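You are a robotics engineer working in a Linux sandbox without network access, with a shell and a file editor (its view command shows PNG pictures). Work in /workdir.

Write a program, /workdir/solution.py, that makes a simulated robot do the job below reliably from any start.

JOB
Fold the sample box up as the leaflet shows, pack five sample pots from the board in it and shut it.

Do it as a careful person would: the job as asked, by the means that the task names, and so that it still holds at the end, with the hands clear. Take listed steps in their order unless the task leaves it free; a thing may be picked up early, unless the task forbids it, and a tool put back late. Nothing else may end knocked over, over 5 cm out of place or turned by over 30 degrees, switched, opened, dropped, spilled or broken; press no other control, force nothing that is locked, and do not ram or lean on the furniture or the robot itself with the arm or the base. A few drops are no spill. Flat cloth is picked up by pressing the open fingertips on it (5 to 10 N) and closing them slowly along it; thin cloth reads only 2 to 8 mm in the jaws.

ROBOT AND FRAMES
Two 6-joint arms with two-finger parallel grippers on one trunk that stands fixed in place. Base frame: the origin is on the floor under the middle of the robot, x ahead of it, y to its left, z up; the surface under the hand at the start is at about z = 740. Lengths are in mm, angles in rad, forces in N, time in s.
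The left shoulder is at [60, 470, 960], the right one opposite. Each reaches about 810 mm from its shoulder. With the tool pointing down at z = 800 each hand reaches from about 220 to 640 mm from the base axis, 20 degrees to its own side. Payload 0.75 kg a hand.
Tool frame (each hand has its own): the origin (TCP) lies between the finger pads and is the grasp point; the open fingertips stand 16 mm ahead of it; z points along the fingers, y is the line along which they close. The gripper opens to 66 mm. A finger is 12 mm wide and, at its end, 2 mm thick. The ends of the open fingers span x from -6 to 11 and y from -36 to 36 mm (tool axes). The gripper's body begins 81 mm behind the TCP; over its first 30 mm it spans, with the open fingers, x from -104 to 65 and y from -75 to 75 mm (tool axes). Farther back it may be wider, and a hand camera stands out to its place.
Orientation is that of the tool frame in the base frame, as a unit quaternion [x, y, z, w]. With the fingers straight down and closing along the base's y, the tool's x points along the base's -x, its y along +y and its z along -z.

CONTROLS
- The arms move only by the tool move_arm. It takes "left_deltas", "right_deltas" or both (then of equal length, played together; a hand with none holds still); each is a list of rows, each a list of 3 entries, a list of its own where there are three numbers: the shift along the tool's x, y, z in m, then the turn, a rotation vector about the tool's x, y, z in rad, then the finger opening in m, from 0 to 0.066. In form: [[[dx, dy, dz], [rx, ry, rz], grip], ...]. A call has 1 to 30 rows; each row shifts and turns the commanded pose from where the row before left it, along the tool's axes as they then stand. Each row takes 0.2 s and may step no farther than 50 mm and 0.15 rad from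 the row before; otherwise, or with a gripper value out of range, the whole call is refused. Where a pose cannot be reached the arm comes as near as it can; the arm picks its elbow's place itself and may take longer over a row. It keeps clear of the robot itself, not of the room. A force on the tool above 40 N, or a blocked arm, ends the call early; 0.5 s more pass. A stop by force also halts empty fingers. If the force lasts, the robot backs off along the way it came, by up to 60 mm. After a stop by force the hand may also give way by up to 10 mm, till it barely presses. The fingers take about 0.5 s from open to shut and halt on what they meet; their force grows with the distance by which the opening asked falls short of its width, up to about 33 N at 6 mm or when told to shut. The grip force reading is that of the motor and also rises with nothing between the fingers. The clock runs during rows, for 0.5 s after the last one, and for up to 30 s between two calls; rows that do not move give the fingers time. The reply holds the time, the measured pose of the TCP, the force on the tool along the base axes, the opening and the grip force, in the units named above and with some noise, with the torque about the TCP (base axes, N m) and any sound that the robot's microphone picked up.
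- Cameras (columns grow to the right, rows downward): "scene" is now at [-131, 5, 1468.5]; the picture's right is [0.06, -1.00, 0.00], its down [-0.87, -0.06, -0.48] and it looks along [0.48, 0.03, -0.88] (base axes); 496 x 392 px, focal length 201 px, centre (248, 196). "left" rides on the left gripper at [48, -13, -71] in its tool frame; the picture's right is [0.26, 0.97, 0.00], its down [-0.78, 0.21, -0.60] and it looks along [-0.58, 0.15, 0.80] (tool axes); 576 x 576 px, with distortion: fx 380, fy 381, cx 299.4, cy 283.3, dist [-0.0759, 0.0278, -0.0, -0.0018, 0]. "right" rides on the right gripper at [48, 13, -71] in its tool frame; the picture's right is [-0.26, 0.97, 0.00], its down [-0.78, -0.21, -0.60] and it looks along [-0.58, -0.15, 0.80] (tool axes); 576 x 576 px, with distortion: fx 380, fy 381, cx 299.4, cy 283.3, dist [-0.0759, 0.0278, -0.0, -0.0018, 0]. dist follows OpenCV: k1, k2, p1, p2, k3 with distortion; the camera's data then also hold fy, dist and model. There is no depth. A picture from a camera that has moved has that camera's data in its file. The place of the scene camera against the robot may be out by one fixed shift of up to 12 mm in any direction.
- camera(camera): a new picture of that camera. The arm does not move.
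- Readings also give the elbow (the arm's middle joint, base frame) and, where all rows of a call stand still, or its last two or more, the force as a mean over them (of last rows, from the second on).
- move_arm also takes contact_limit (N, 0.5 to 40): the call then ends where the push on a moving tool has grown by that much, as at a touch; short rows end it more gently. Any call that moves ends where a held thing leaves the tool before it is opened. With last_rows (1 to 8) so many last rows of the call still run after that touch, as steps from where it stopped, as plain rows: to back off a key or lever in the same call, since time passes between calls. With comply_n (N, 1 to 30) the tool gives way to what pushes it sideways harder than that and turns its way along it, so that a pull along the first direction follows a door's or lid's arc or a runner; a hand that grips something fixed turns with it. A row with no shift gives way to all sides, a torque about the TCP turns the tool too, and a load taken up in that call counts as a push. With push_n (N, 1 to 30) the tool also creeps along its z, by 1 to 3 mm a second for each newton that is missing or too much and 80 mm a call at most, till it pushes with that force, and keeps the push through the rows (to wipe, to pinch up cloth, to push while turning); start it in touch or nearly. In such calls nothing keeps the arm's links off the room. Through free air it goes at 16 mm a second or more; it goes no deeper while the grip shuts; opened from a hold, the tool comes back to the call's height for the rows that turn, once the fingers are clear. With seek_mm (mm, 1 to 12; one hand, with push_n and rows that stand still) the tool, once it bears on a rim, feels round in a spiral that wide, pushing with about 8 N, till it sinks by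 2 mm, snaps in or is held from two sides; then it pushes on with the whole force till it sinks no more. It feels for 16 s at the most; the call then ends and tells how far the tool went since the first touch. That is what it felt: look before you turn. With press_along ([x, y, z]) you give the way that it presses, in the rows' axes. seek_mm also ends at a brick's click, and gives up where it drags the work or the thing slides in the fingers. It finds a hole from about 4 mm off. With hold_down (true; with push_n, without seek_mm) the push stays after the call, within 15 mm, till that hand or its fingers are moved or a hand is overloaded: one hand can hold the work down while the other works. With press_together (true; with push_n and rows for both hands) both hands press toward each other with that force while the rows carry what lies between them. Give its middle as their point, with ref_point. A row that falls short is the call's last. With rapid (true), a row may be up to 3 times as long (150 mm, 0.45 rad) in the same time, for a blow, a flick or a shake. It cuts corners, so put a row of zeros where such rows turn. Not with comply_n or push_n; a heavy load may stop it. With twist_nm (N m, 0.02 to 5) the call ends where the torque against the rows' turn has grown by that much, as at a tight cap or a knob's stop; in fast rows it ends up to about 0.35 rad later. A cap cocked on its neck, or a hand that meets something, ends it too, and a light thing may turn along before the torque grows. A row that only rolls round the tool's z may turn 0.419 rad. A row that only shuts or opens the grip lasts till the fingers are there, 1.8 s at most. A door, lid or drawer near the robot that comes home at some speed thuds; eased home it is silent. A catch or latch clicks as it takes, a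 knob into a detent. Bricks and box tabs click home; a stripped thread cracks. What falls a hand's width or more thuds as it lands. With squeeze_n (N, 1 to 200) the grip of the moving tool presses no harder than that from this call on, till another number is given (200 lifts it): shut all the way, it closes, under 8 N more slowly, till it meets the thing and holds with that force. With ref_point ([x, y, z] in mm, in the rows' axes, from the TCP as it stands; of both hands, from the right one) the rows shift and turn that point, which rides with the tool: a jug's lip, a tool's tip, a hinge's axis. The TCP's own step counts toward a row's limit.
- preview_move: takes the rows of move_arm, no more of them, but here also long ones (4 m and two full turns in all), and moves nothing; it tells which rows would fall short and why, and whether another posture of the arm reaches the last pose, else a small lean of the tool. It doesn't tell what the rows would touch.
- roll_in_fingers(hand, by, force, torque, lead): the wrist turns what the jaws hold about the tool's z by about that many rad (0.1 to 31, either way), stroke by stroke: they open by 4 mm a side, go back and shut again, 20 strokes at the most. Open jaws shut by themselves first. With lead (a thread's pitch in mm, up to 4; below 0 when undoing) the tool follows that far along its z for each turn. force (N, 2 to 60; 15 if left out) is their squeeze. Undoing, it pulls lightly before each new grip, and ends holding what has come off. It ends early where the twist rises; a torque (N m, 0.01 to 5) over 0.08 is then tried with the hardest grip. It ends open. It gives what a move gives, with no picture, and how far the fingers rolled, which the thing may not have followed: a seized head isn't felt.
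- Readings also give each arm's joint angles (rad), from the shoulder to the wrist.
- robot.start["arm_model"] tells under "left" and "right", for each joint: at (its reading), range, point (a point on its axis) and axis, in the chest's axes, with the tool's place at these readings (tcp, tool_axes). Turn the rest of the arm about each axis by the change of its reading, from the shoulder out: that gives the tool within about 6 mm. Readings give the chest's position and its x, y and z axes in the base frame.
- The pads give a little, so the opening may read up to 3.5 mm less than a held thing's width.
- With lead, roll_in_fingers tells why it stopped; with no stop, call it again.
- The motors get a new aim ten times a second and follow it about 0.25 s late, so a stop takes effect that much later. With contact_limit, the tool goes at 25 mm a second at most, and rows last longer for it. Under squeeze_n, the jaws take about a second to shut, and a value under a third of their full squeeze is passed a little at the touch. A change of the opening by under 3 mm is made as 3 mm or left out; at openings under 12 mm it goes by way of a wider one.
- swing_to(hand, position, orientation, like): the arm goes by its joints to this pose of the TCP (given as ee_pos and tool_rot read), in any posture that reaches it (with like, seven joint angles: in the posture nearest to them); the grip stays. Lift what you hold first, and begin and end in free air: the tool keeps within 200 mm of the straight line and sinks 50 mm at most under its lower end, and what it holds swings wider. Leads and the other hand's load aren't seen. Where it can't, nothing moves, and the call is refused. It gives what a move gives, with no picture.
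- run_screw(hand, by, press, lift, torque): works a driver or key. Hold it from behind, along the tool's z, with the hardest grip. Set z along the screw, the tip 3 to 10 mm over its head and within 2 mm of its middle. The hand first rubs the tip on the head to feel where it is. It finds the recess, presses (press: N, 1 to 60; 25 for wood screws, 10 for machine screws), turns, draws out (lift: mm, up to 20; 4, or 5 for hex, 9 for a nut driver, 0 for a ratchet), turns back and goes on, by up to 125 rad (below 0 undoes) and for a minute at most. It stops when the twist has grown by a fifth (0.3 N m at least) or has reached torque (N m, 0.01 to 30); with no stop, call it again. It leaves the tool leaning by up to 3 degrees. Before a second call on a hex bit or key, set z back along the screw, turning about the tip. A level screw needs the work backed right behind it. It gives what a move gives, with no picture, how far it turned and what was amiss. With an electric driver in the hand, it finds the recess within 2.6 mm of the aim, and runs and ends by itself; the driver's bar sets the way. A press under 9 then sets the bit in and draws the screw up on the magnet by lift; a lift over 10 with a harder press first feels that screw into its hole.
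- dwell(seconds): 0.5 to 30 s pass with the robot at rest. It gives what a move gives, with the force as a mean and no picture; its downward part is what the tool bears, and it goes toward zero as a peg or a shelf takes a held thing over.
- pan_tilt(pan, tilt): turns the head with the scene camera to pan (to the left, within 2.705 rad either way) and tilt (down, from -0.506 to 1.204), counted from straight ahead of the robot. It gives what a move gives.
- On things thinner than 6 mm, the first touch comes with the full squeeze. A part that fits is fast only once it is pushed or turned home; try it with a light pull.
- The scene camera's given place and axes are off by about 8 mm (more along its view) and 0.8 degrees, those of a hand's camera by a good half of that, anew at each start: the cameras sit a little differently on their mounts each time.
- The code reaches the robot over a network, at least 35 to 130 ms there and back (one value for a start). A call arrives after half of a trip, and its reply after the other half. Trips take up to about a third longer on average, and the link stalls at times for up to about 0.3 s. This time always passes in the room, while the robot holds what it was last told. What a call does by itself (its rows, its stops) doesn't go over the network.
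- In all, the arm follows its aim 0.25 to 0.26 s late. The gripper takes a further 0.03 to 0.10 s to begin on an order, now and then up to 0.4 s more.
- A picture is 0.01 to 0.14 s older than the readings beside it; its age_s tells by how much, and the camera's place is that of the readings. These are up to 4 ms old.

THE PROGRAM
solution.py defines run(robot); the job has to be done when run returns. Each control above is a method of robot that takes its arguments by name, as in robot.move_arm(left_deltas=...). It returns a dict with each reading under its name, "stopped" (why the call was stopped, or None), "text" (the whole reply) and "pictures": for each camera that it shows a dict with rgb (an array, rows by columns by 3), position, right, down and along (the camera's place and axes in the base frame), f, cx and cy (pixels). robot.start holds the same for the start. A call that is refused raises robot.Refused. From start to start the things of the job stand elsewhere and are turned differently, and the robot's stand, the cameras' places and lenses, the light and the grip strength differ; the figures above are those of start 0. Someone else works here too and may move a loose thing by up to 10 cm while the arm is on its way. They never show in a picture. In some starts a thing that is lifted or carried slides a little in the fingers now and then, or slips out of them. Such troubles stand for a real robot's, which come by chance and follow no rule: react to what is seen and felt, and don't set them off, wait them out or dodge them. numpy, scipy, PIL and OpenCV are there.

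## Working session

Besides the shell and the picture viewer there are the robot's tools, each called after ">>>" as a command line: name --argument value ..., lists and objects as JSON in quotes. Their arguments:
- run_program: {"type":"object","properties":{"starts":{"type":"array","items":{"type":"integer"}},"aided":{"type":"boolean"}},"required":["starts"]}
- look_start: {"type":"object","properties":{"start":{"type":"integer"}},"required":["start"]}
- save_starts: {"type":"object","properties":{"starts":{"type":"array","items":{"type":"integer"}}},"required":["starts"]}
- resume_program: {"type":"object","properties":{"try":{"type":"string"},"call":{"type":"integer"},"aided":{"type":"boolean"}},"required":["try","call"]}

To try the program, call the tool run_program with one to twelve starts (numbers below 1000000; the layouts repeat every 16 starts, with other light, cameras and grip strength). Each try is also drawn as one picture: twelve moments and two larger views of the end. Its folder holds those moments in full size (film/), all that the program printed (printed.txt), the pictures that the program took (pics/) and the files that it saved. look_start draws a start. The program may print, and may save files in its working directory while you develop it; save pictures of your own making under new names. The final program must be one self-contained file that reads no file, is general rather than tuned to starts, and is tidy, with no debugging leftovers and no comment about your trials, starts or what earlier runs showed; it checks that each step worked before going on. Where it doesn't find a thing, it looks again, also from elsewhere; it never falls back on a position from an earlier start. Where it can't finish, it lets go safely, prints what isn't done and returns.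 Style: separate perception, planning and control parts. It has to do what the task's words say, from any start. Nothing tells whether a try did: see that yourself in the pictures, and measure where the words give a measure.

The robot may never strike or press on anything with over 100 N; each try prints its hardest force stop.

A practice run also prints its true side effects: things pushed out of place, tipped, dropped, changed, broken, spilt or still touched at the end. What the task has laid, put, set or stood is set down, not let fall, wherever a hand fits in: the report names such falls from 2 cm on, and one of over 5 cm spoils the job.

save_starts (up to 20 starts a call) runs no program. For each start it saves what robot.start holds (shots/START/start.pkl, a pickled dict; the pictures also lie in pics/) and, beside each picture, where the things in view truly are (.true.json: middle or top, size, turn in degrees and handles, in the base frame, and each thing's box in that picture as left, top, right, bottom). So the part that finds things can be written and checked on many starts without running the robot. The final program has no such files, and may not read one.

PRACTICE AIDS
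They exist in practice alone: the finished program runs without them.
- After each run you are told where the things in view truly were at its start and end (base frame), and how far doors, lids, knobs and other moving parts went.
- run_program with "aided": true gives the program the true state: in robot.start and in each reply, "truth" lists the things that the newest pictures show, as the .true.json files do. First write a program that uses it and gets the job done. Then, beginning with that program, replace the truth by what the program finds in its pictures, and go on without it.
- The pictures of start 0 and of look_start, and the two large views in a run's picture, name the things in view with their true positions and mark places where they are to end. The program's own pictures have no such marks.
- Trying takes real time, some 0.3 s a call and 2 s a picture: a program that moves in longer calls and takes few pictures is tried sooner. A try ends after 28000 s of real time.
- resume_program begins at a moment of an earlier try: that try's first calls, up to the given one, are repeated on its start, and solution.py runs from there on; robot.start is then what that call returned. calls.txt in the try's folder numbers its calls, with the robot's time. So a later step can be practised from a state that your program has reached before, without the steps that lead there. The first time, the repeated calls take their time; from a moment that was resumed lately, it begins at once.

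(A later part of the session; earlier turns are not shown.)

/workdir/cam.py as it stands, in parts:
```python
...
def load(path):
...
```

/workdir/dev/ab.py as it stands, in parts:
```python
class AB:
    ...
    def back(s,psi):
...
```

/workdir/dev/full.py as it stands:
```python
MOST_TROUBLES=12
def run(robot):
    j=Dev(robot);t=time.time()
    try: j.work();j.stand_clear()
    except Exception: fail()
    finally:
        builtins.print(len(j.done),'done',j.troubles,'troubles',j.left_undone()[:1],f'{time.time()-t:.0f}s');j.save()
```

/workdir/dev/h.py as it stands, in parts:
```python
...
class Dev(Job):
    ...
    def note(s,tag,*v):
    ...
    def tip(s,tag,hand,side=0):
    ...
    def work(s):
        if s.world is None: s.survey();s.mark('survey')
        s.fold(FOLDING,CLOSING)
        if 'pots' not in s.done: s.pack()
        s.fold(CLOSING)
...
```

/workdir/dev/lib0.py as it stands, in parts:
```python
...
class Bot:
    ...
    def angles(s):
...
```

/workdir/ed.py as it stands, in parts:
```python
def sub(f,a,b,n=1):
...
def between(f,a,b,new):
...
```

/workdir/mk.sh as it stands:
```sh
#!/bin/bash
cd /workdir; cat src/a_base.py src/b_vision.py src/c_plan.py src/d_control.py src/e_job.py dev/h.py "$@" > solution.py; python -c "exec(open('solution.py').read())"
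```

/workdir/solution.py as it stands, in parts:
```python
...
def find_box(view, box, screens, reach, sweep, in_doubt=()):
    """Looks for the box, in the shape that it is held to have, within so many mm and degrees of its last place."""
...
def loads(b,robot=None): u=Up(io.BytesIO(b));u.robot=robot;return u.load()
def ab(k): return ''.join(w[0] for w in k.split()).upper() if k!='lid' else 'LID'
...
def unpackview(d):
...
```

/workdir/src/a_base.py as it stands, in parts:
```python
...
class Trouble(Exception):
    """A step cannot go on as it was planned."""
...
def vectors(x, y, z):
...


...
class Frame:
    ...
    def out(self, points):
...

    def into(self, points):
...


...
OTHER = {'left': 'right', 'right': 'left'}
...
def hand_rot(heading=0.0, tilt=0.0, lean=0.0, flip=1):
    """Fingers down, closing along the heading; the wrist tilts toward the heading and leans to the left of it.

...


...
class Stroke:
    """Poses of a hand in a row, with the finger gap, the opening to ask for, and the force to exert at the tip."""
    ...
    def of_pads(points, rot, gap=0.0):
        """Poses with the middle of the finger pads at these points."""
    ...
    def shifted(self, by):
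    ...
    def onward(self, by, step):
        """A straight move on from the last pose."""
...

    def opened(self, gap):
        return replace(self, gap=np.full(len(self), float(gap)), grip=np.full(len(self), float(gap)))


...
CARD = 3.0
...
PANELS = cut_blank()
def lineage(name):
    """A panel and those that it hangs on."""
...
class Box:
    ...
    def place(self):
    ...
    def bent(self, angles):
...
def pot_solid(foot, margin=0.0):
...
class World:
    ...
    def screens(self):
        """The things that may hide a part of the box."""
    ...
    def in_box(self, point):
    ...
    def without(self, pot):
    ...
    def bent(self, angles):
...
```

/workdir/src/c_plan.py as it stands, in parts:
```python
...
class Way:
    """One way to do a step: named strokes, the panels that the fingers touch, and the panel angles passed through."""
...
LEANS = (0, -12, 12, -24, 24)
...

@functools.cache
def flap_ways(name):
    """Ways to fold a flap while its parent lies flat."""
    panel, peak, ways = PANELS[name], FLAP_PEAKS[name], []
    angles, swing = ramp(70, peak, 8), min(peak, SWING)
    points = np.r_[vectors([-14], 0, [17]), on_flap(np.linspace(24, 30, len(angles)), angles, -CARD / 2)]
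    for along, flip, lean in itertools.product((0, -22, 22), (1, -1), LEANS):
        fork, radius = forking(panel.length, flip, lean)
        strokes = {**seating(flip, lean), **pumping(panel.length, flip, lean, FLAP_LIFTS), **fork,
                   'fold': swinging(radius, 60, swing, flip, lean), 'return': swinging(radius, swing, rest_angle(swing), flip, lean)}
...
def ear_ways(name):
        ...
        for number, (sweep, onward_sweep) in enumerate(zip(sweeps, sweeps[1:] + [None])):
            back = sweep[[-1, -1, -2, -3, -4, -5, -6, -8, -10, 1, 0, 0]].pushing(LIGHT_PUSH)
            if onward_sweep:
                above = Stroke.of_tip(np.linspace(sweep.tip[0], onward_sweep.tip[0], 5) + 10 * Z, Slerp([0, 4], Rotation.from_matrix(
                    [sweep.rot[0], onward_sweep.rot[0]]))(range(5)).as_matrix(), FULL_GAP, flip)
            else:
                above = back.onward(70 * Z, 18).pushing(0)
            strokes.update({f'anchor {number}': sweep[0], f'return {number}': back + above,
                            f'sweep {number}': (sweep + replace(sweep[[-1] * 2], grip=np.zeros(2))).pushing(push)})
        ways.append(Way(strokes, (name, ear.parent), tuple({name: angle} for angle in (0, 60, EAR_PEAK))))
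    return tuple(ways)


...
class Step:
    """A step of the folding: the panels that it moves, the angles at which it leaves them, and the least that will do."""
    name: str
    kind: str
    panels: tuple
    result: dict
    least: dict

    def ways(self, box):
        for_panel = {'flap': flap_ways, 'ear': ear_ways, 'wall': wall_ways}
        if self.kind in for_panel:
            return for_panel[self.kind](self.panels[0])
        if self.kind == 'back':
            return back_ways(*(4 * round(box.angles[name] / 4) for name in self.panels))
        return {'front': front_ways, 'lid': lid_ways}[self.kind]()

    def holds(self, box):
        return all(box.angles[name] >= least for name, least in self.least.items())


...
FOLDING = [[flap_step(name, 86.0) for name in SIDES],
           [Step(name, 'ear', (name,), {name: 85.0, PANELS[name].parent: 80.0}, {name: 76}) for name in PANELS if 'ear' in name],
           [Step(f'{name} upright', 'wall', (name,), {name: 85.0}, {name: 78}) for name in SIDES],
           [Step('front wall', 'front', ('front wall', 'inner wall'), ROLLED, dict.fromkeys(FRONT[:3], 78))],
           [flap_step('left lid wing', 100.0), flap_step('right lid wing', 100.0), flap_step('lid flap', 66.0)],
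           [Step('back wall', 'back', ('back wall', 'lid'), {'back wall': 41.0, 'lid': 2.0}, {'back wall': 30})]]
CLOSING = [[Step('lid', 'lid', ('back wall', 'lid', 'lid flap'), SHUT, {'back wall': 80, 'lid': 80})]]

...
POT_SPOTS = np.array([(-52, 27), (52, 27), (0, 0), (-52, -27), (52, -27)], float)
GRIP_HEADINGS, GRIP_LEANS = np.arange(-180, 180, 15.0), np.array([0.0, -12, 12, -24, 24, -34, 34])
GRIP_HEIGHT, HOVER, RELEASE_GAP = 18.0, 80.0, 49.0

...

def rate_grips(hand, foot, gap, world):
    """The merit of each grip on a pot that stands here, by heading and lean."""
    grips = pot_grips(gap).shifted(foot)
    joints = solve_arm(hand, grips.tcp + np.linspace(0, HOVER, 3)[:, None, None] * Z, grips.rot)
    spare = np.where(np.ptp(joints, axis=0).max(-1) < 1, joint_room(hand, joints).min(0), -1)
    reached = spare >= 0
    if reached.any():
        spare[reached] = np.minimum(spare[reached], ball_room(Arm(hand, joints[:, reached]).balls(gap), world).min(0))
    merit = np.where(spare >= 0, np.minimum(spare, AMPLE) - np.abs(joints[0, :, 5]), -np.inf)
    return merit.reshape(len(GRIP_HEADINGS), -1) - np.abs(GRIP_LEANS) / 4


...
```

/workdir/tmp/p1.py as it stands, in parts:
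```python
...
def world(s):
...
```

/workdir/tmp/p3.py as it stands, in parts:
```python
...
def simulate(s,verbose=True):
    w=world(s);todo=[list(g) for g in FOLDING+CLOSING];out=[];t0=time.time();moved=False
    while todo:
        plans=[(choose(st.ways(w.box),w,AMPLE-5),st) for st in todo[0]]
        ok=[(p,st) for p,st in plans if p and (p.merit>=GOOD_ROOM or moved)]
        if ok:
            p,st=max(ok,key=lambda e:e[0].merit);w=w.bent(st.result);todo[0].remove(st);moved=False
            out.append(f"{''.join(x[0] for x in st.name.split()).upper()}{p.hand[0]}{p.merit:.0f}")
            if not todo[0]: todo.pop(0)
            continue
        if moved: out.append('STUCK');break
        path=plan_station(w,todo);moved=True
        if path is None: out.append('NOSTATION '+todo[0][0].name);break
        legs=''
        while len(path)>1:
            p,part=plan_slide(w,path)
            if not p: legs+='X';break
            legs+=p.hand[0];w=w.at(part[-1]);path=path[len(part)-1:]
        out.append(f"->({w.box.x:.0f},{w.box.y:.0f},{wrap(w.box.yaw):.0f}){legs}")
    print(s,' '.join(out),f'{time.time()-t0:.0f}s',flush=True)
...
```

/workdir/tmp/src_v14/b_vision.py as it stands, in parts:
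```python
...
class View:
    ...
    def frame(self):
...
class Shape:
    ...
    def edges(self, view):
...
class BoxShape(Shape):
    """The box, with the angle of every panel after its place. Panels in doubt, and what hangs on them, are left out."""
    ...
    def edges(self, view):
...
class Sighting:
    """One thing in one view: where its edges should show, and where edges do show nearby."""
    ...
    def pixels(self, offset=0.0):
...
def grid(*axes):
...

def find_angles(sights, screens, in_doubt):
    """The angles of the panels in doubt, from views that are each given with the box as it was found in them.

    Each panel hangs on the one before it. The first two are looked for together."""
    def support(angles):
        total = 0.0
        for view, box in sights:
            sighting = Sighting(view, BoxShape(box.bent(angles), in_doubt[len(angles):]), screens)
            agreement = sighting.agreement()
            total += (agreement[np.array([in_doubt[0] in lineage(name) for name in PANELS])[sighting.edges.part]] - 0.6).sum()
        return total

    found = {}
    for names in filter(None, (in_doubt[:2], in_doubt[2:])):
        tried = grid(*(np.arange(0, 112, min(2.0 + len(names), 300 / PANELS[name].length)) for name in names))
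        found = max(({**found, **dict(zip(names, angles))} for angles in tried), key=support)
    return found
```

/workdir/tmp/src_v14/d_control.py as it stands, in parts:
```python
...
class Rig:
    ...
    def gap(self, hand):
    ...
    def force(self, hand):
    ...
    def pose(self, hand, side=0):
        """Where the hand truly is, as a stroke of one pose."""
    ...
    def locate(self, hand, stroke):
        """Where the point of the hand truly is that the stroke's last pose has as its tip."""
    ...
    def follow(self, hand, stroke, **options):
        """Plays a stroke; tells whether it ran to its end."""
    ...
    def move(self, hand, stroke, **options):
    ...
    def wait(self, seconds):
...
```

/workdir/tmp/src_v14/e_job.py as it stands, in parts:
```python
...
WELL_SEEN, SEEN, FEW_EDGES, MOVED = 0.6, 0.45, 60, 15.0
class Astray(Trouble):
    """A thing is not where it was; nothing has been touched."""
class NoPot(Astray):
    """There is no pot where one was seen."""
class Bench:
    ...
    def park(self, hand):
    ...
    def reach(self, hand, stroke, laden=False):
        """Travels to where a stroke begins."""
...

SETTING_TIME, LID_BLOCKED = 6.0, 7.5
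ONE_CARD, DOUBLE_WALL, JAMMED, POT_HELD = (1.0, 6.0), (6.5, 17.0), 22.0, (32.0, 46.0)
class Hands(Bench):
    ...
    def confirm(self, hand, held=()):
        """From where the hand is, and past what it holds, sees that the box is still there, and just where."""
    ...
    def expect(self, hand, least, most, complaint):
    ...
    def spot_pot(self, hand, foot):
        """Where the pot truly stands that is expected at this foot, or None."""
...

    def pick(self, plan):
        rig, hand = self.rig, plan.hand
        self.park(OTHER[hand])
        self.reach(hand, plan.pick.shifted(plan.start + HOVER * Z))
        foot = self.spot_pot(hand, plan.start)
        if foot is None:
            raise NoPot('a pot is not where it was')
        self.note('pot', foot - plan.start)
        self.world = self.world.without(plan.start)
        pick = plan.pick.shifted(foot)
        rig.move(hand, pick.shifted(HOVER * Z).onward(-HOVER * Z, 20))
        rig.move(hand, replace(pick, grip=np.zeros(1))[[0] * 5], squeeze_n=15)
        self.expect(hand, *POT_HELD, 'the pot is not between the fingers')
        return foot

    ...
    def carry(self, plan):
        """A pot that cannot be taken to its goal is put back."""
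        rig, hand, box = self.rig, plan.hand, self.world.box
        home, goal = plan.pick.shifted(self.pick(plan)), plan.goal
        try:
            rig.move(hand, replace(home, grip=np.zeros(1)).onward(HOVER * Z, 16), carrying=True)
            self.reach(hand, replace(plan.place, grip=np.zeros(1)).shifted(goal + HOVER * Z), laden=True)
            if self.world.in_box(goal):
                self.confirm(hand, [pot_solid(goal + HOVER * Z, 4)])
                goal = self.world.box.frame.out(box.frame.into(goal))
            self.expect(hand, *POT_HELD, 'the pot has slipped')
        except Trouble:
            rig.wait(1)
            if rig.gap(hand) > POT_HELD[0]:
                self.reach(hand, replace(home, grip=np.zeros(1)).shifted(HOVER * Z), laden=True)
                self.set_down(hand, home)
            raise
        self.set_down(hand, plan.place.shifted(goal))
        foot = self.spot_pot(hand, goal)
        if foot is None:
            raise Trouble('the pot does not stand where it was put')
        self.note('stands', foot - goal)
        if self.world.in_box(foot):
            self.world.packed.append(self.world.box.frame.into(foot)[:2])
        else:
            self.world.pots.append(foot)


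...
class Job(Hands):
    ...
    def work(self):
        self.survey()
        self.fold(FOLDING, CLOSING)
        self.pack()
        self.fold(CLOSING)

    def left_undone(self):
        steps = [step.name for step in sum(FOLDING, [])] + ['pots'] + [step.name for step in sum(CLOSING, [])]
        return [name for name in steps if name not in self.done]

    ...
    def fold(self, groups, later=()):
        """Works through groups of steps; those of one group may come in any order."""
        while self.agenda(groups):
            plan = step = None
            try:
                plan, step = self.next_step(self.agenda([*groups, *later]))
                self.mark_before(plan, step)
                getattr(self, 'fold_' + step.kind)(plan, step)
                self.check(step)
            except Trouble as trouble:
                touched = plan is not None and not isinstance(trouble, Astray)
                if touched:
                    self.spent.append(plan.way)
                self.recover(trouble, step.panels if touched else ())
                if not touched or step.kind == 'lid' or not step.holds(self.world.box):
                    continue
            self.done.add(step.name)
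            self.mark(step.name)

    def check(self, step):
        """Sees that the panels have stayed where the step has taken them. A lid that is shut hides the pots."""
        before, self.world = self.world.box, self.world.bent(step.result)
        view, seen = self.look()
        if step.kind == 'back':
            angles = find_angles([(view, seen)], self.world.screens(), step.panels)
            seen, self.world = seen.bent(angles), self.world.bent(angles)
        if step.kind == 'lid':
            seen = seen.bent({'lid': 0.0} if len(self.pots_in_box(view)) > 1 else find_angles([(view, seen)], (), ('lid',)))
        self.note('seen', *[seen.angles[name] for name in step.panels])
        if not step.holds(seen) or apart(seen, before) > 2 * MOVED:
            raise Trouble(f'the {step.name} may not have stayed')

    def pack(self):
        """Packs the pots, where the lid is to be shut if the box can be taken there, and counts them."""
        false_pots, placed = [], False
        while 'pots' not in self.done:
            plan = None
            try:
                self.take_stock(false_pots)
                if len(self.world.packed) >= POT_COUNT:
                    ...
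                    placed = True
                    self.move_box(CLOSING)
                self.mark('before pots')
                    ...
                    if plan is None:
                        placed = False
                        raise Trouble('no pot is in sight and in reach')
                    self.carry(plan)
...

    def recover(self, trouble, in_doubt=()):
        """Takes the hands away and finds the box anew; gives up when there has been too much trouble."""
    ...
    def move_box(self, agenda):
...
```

```bash
cd /workdir; cp -r src tmp/src_v15; cat > tmp/e.py <<'EOF'
from ed import *
# A
between('B','def find_angles(sights','    return found','''def find_angles(sights, screens, in_doubt):
    """The angles of the panels in doubt, each given with the most that it can be, from views and the box as found in them.

    Each panel hangs on the one before it, and the first two are looked for together. An edge of a picture that the
    rest of the box accounts for tells nothing about them."""
    def accounted_for(view, box):
        sighting = Sighting(view, BoxShape(box, in_doubt), screens)
        clear = sighting.agreement() > 0.5
        return cKDTree(sighting.pixels()[clear])

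    def support(angles):
        total = 0.0
        for (view, box), known in zip(sights, knowns):
            sighting = Sighting(view, BoxShape(box.bent(angles), names[len(angles):]), screens)
            agreement = sighting.agreement()
            total += (agreement[moving[sighting.edges.part] & (known.query(sighting.pixels())[0] > 4)] - 0.6).sum()
        return total

    names, found, knowns = list(in_doubt), {}, [accounted_for(*sight) for sight in sights]
    moving = np.array([bool(set(names) & set(lineage(name))) for name in PANELS])
    for group in filter(None, (names[:2], names[2:])):
        tried = grid(*(np.arange(0, in_doubt[name], min(2.0 + len(group), 300 / PANELS[name].length)) for name in group))
        found = max(({**found, **dict(zip(group, angles))} for angles in tried), key=support)
''')
sub('C','''    def holds(self, box):''','''    def doubts(self):
        """For each panel that the step moves, the most that its angle can be if the step goes wrong."""
        return {name: min(self.result[name] + 45, 112) for name in self.panels}

    def holds(self, box):''')
sub('J','self.recover(trouble, step.panels if touched else ())','self.recover(trouble, step.doubts() if touched else ())')
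sub('J','find_angles([(view, seen)], self.world.screens(), step.panels)','find_angles([(view, seen)], self.world.screens(), step.doubts())')
sub('J',"find_angles([(view, seen)], (), ('lid',)))","find_angles([(view, seen)], (), {'lid': 112}))")
# B
sub('C',"return {'front': front_ways, 'lid': lid_ways}[self.kind]()","return {'front': front_ways, 'pots': pack_ways, 'lid': lid_ways}[self.kind]()")
sub('C',"CLOSING = [[","PACKING = [[Step('pots', 'pots', (), {}, {})]]\nCLOSING = [[")
sub('C','''def rate_grips(''','''@functools.cache
def pack_ways():
    """Ways for one hand to come over the corner spots, which tell whether the box can be packed where it stands."""
    corners = vectors(*POT_SPOTS[POT_SPOTS.any(-1)].T, CARD + GRIP_HEIGHT + HOVER / 2)
    return tuple(Way({'over': Stroke.of_pads(corners, hand_rot(heading, 0, lean), RELEASE_GAP)}, cost=abs(lean) / 4)
                 for heading, lean in itertools.product(range(0, 360, 45), LEANS[:3]))


def rate_grips(''')
sub('C','"""A step of the folding: the','"""A step of the job: the')
sub('J','self.fold(FOLDING, CLOSING)','self.fold(FOLDING, PACKING + CLOSING)')
sub('H','s.fold(FOLDING,CLOSING)','s.fold(FOLDING,PACKING+CLOSING)')
sub('J','self.move_box(CLOSING)','self.move_box(PACKING + CLOSING)')
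sub('J','''        steps = [step.name for step in sum(FOLDING, [])] + ['pots'] + [step.name for step in sum(CLOSING, [])]
        return [name for name in steps if name not in self.done]''','''        return [step.name for step in sum(FOLDING + PACKING + CLOSING, []) if step.name not in self.done]''')
sub('J','''                        placed = False
''','''                        false_pots, placed = [], False
''')
# C
sub('C','GRIP_HEIGHT, HOVER, RELEASE_GAP = 18.0, 80.0, 49.0','GRIP_HEIGHT, HOVER, NEAR, RELEASE_GAP = 18.0, 80.0, 26.0, 49.0')
sub('J','SETTING_TIME, LID_BLOCKED = 6.0, 7.5','SETTING_TIME, LID_BLOCKED, HELD_UP = 6.0, 7.5, 8.0')
between('J','    def pick(self, plan):','        foot = self.spot_pot(hand, goal)','''    def lower(self, hand, pose, height, **options):
        """Comes straight down to a pose from this height, the last of the way slowly; tells whether the hand got there."""
        way = pose.shifted(height * Z).onward((10 - height) * Z, 18) + pose.shifted(10 * Z).onward(-10 * Z, 3.5)
        arrived = self.rig.follow(hand, way, **options)
        self.note('lowered', self.rig.locate(hand, pose) - pose.tip[-1], self.rig.force(hand)[2])
        return arrived and self.rig.locate(hand, pose)[2] < pose.tip[-1, 2] + HELD_UP

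    def pick(self, plan):
        """Looks for the pot from above and again from close by, and takes it; gives the place where it stood."""
        rig, hand = self.rig, plan.hand
        self.park(OTHER[hand])
        self.reach(hand, plan.pick.shifted(plan.start + HOVER * Z))
        foot = self.spot_pot(hand, plan.start)
        if foot is None:
            raise NoPot('a pot is not where it was')
        self.note('pot', foot - plan.start)
        pick = plan.pick.shifted(foot)
        rig.move(hand, pick.shifted(HOVER * Z).onward((NEAR - HOVER) * Z, 20))
        again = self.spot_pot(hand, foot)
        self.note('again', *([] if again is None else [again - foot]))
        if again is None or np.linalg.norm(again - foot) > MOVED / 2:
            raise Astray('a pot has moved')
        if not self.lower(hand, pick, NEAR):
            raise Trouble('the fingers have come down on something')
        self.world = self.world.without(plan.start)
        rig.move(hand, pick.shut()[[0] * 5], squeeze_n=15)
        self.expect(hand, *POT_HELD, 'the pot is not between the fingers')
        return foot

    def release(self, hand, pose):
        self.rig.move(hand, pose[[0] * 3] + pose.onward(HOVER * Z, 20))

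    def put_back(self, hand, home):
        self.rig.wait(1)
        if self.rig.gap(hand) > POT_HELD[0]:
            self.reach(hand, home.shut().shifted(HOVER * Z), laden=True)
            self.lower(hand, home.shut().shifted(-2 * Z), HOVER, carrying=True)
            self.release(hand, home)

    def carry(self, plan):
        """A pot that cannot be taken to its goal is put back."""
        rig, hand, box, held = self.rig, plan.hand, self.world.box, plan.place.shut()
        home, goal = plan.pick.shifted(self.pick(plan)), plan.goal
        try:
            rig.move(hand, home.shut().onward(HOVER * Z, 16), carrying=True)
            self.reach(hand, held.shifted(goal + HOVER * Z), laden=True)
            if self.world.in_box(goal):
                self.confirm(hand, [pot_solid(goal + HOVER * Z, 4)])
                goal = self.world.box.frame.out(box.frame.into(goal))
            self.expect(hand, *POT_HELD, 'the pot has slipped')
            if not self.lower(hand, held.shifted(goal - 2 * Z), HOVER, carrying=True):
                rig.move(hand, held.shifted(goal + HOVER * Z))
                raise Trouble('the pot has come down on something')
        except Trouble:
            self.put_back(hand, home)
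            raise
        self.release(hand, plan.place.shifted(goal))
''')
sub('A','''    def opened(self, gap):''','''    def shut(self):
        return replace(self, grip=np.zeros(len(self)))

    def opened(self, gap):''')
sub('C',"replace(sweep[[-1] * 2], grip=np.zeros(2))","sweep[[-1] * 2].shut()")
EOF
cat ed.py; python -c "exec(open('tmp/e.py').read())"; grep -n "def find_angles" -A30 src/b_vision.py | tail -8; grep -n "self.release(hand, plan.place" -A12 src/e_job.py
```

```text
def sub(f,a,b,n=1):
    f={'A':'src/a_base.py','B':'src/b_vision.py','C':'src/c_plan.py','D':'src/d_control.py','J':'src/e_job.py','H':'dev/h.py'}.get(f,f)
    s=open(f).read(); assert s.count(a)>=1,(f,a); assert n==0 or s.count(a)==1,('many',f,a); open(f,'w').write(s.replace(a,b))
def between(f,a,b,new):
    f={'A':'src/a_base.py','B':'src/b_vision.py','C':'src/c_plan.py','D':'src/d_control.py','J':'src/e_job.py','H':'dev/h.py'}.get(f,f)
    s=open(f).read(); assert s.count(a)==1,(f,a,s.count(a)); i=s.index(a); j=s.index(b,i+1); open(f,'w').write(s[:i]+new+s[j:])
521-        return total
522-
523-    names, found, knowns = list(in_doubt), {}, [accounted_for(*sight) for sight in sights]
524-    moving = np.array([bool(set(names) & set(lineage(name))) for name in PANELS])
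525-    for group in filter(None, (names[:2], names[2:])):
526-        tried = grid(*(np.arange(0, in_doubt[name], min(2.0 + len(group), 300 / PANELS[name].length)) for name in group))
527-        found = max(({**found, **dict(zip(group, angles))} for angles in tried), key=support)
528-    return found
465:        self.release(hand, plan.place.shifted(goal))
466-        foot = self.spot_pot(hand, goal)
467-        if foot is None:
468-            raise Trouble('the pot does not stand where it was put')
469-        self.note('stands', foot - goal)
470-        if self.world.in_box(foot):
471-            self.world.packed.append(self.world.box.frame.into(foot)[:2])
472-        else:
473-            self.world.pots.append(foot)
474-
475-
476-# ======================================================================================================================
477-# The job: order, checks and second tries
```

```bash
cd /workdir; ./mk.sh dev/full.py; cat > tmp/v5.py <<'EOF'
exec(open('solution.py').read())
print=builtins.print
def L(run): return [loads(b) for b in pickle.load(open(f'{run}/looks.pkl','rb'))]
STEPS=sum(FOLDING+CLOSING,[])
for run in sorted(glob.glob('runs/10[0-8]_*'))[int(sys.argv[1])::2]:
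    try: ls=[l for l in L(run) if l['reach']==54 and l['truth'] and l['views'][0]['camera']!='scene']
    except Exception as e: print(run,'x');continue
    groups=[]
    for l in ls:
        if l['in_doubt']:
            if groups and groups[-1][-1]['in_doubt']==l['in_doubt'] and l['n']-groups[-1][-1]['n']<12: groups[-1].append(l)
            else: groups.append([l])
    backs=[l for l in ls if not l['in_doubt'] and l['truth'].angles['back wall']>20][:1]
    for g in groups[:4]+[[b] for b in backs]:
        d=g[0]['in_doubt'] or ('back wall','lid')
        st=[s for s in STEPS if s.panels==tuple(d)]
        if not st: continue
        sights=[]
        for l in g:
            v=unpackview(l['views'][0]);w=l['world'];b,sh=find_box(v,w.box,w.screens(),54,24,l['in_doubt'])
            if sh>.5: sights.append((v,b))
        if not sights: continue
        f=find_angles(sights,w.screens(),st[0].doubts());t=g[-1]['truth'].angles
        print(run[5:],g[0]['n'],len(sights),' '.join(f'{ab(k)} {a:.0f}/{t[k]:.0f}' for k,a in f.items()),'*'*(max(abs(a-t[k]) for k,a in f.items())>12),flush=True)
EOF
(OMP_NUM_THREADS=1 python tmp/v5.py 0 > tmp/v5_0.txt 2>&1 &  OMP_NUM_THREADS=1 python tmp/v5.py 1 > tmp/v5_1.txt 2>&1; wait); sort tmp/v5_?.txt
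```

```text
                                                                                                     ~~~^^~~~~~~~~~~~~~~~~~~~~~~~~~~~~~~~~~~~~~~~~~
                                                                                                     ~~~^^~~~~~~~~~~~~~~~~~~~~~~~~~~~~~~~~~~~~~~~~~
    print(run[5:],g[0]['n'],len(sights),' '.join(f'{ab(k)} {a:.0f}/{t[k]:.0f}' for k,a in f.items()),'*'*(max(abs(a-t[k]) for k,a in f.items())>12),flush=True)
    print(run[5:],g[0]['n'],len(sights),' '.join(f'{ab(k)} {a:.0f}/{t[k]:.0f}' for k,a in f.items()),'*'*(max(abs(a-t[k]) for k,a in f.items())>12),flush=True)
  File "/workdir/tmp/v5.py", line 24, in <module>
  File "/workdir/tmp/v5.py", line 24, in <module>
Traceback (most recent call last):
Traceback (most recent call last):
TypeError: can't multiply sequence by non-int of type 'numpy.bool'
TypeError: can't multiply sequence by non-int of type 'numpy.bool'
```

```bash
cd /workdir; sed -i 's/FOLDING+CLOSING/FOLDING+PACKING+CLOSING/' tmp/p3.py; (OMP_NUM_THREADS=1 python tmp/p3.py "range(0,16,2)" > tmp/p3_0.txt 2>&1 &  OMP_NUM_THREADS=1 python tmp/p3.py "range(1,16,2)" > tmp/p3_1.txt 2>&1; wait); sort -n tmp/p3_?.txt | sed -E 's/^([0-9]+) .*(BW.*)$/\1 \2/'
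```

```text
0 BWl15 Pl20 Ll20 15s
1 BWl10 Pl20 Ll20 17s
2 BWl12 Pl20 Ll15 26s
3 BWl11 Pl20 Ll11 12s
4 BWl9 Pl20 Ll20 17s
5 BWl14 Pl17 ->(481,71,22)l Ll17 18s
6 BWl15 Pl20 Ll15 10s
7 BWl15 Pl20 ->(314,142,4)l Ll17 12s
8 BWl20 Pl20 Ll15 12s
9 BWl15 Pl20 Ll17 13s
10 BWl19 Pl20 Ll20 11s
11 BWr13 Pl20 ->(441,53,-145)l Lr14 25s
12 BWl15 Pl20 Ll20 11s
13 BWl15 Pl20 ->(328,136,4) Ll7 17s
14 BWl14 Pl20 ->(398,95,2)l Ll15 16s
15 BWl13 Pl20 Ll20 18s
```

```bash
cd /workdir; sed -i "s/'\*'\*(max(abs(a-t\[k\]) for k,a in f.items())>12)/'*'*int(max(abs(a-t[k]) for k,a in f.items())>12)/" tmp/v5.py; sed -i "s/(p.merit>=GOOD_ROOM or moved)\]/((p.merit>=GOOD_ROOM and st.name!='pots') or moved)]/" tmp/p3.py; (OMP_NUM_THREADS=1 python tmp/v5.py 0 > tmp/v5_0.txt 2>&1 &  OMP_NUM_THREADS=1 python tmp/v5.py 1 > tmp/v5_1.txt 2>&1; wait); sort tmp/v5_?.txt;  (OMP_NUM_THREADS=1 python tmp/p3.py "[5,7,13]" > tmp/p3_0.txt 2>&1 &  OMP_NUM_THREADS=1 python tmp/p3.py "[11,14,15]" > tmp/p3_1.txt 2>&1; wait); sort -n tmp/p3_?.txt | sed -E 's/^([0-9]+) .*(BW.*)$/\1 \2/'
```

```text
Still running in the background as job /tmp/bash_jobs.1000/0fce5dbcc79a (pid 13972).
```

```bash
cat /tmp/bash_jobs.1000/0fce5dbcc79a/stdout
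```

```text
102_start12 614 19 BW 44/46 LID 24/23 LF 54/59 
103_start12 620 1 BW 84/87 LID 20/92 *
104_start0 128 3 RS 3/6 
104_start0 150 3 RS 6/10 
104_start0 62 3 RS 0/0 
104_start0 695 1 BW 40/36 LID 7/15 
104_start0 95 3 RS 0/0 
104_start3 282 3 FW 4/0 IW 0/1 
104_start3 313 3 FW 8/0 IW 0/2 
104_start3 499 1 BW 40/42 LID 4/0 
104_start3 83 3 RS 9/14 
104_start4 158 3 LS 3/3 
104_start4 332 3 FW 0/0 IW 4/-0 
104_start4 64 3 RS 0/4 
104_start4 663 1 BW 36/43 LID 11/0 
104_start4 86 3 RS 6/9 
104_start6 122 3 RS 3/6 
104_start6 144 3 RS 6/9 
104_start6 166 3 RS 9/11 
104_start6 65 3 LS 21/15 
104_start8 169 3 LS 0/0 
104_start8 202 3 LS 0/3 
104_start8 65 3 RS 6/6 
104_start8 680 1 BW 40/42 LID 2/-0 
104_start8 97 3 RS 3/6 
104_start9 126 3 LS 3/8 
104_start9 378 3 RLW 9/11 
104_start9 404 3 RLW 24/24 
104_start9 490 1 BW 44/42 LID 0/0 
104_start9 64 3 RS 9/10 
107_start17 277 3 FW 4/0 IW 24/25 
107_start17 466 1 BW 40/41 LID 2/3 
107_start19 253 3 FW 0/0 IW 4/-0 
107_start19 297 3 FW 4/0 IW 28/24 
107_start19 337 3 FW 4/0 IW 24/24 
107_start19 369 3 FW 4/0 IW 24/24 
107_start19 589 1 BW 36/43 LID 9/0 
107_start21 181 3 LBE 81/80 
107_start21 214 3 RBE 84/83 
107_start21 400 6 LF 9/0 
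107_start21 641 3 BW 16/8 LID 39/50 LF 81/64 *
107_start21 742 1 BW 64/20 LID 35/78 *
107_start22 138 3 RFE 84/81 
107_start22 365 3 RLW 6/0 
107_start22 434 1 BW 44/43 LID 0/0 
107_start23 247 3 FW 44/42 IW 0/5 
107_start23 410 1 BW 36/41 LID 7/0 
107_start26 305 3 FW 52/52 IW 64/59 
107_start26 331 3 FW 52/52 IW 64/55 
107_start26 371 6 FW 32/52 IW 84/62 *
107_start26 589 1 BW 40/42 LID 2/0 
107_start26 74 3 RS 36/33 
107_start27 190 3 RFE 84/82 
107_start27 298 3 FW 4/0 IW 24/6 *
107_start27 340 3 FW 4/0 IW 24/6 *
107_start27 401 3 FW 4/0 IW 24/6 *
107_start27 607 1 BW 40/42 LID 2/0 
107_start28 410 1 BW 40/36 LID 4/6 
107_start29 413 6 LLW 12/24 
107_start29 446 6 RLW 12/1 
107_start30 453 1 BW 40/41 LID 2/0 
107_start30 611 3 BW 76/52 LID 111/50 LF 18/57 *
107_start30 635 4 BW 100/50 LID 0/48 LF 30/57 *
107_start30 667 5 BW 96/50 LID 17/48 LF 21/57 *
107_start30 697 5 BW 52/50 LID 107/48 LF 30/57 *
107_start31 235 3 LBE 78/77 
107_start31 363 3 RLW 3/0 
107_start31 408 3 RLW 3/0 
107_start31 647 3 BW 12/8 LID 48/51 LF 27/54 *
108_start32 201 3 LBE 81/82 
108_start32 440 1 BW 36/39 LID 4/0 
108_start34 499 1 BW 40/42 LID 4/0 
108_start35 275 3 FW 4/0 IW 32/22 
108_start35 483 1 BW 40/42 LID 0/0 
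108_start36 456 1 BW 40/42 LID 4/0 
108_start37 183 3 LBE 75/74 
108_start37 456 1 BW 44/41 LID 0/2 
108_start39 189 3 LFE 24/23 
108_start39 405 3 LF 12/-0 
108_start39 470 1 BW 40/42 LID 4/0 
108_start40 289 3 FW 40/52 IW 56/46 
108_start40 479 1 BW 36/39 LID 7/0 
108_start41 144 3 RFE 27/27 
108_start41 466 1 BW 40/41 LID 2/0 
108_start43 466 1 BW 40/41 LID 0/0 
108_start45 324 3 FW 52/50 IW 0/9 
108_start45 534 1 BW 40/42 LID 4/0 
108_start46 415 3 RLW 24/32 
108_start46 484 1 BW 36/41 LID 7/-0 
108_start47 240 3 LFE 75/76 
108_start47 270 3 LFE 81/81 
108_start47 485 1 BW 44/42 LID 0/0 
5 BWl14 ->(451,86,27)l Pl17 Ll17 20s
7 BWl15 ->(314,142,4)l Pl20 Ll17 13s
11 BWr13 ->(441,53,-145)l Pl17 Lr14 27s
13 BWl15 ->(328,136,4) Pl20 ->(328,136,4) Ll7 18s
14 BWl14 ->(398,95,2)l Pl20 Ll15 15s
15 BWl13 ->(336,141,-31) Pl20 Ll20 16s
```

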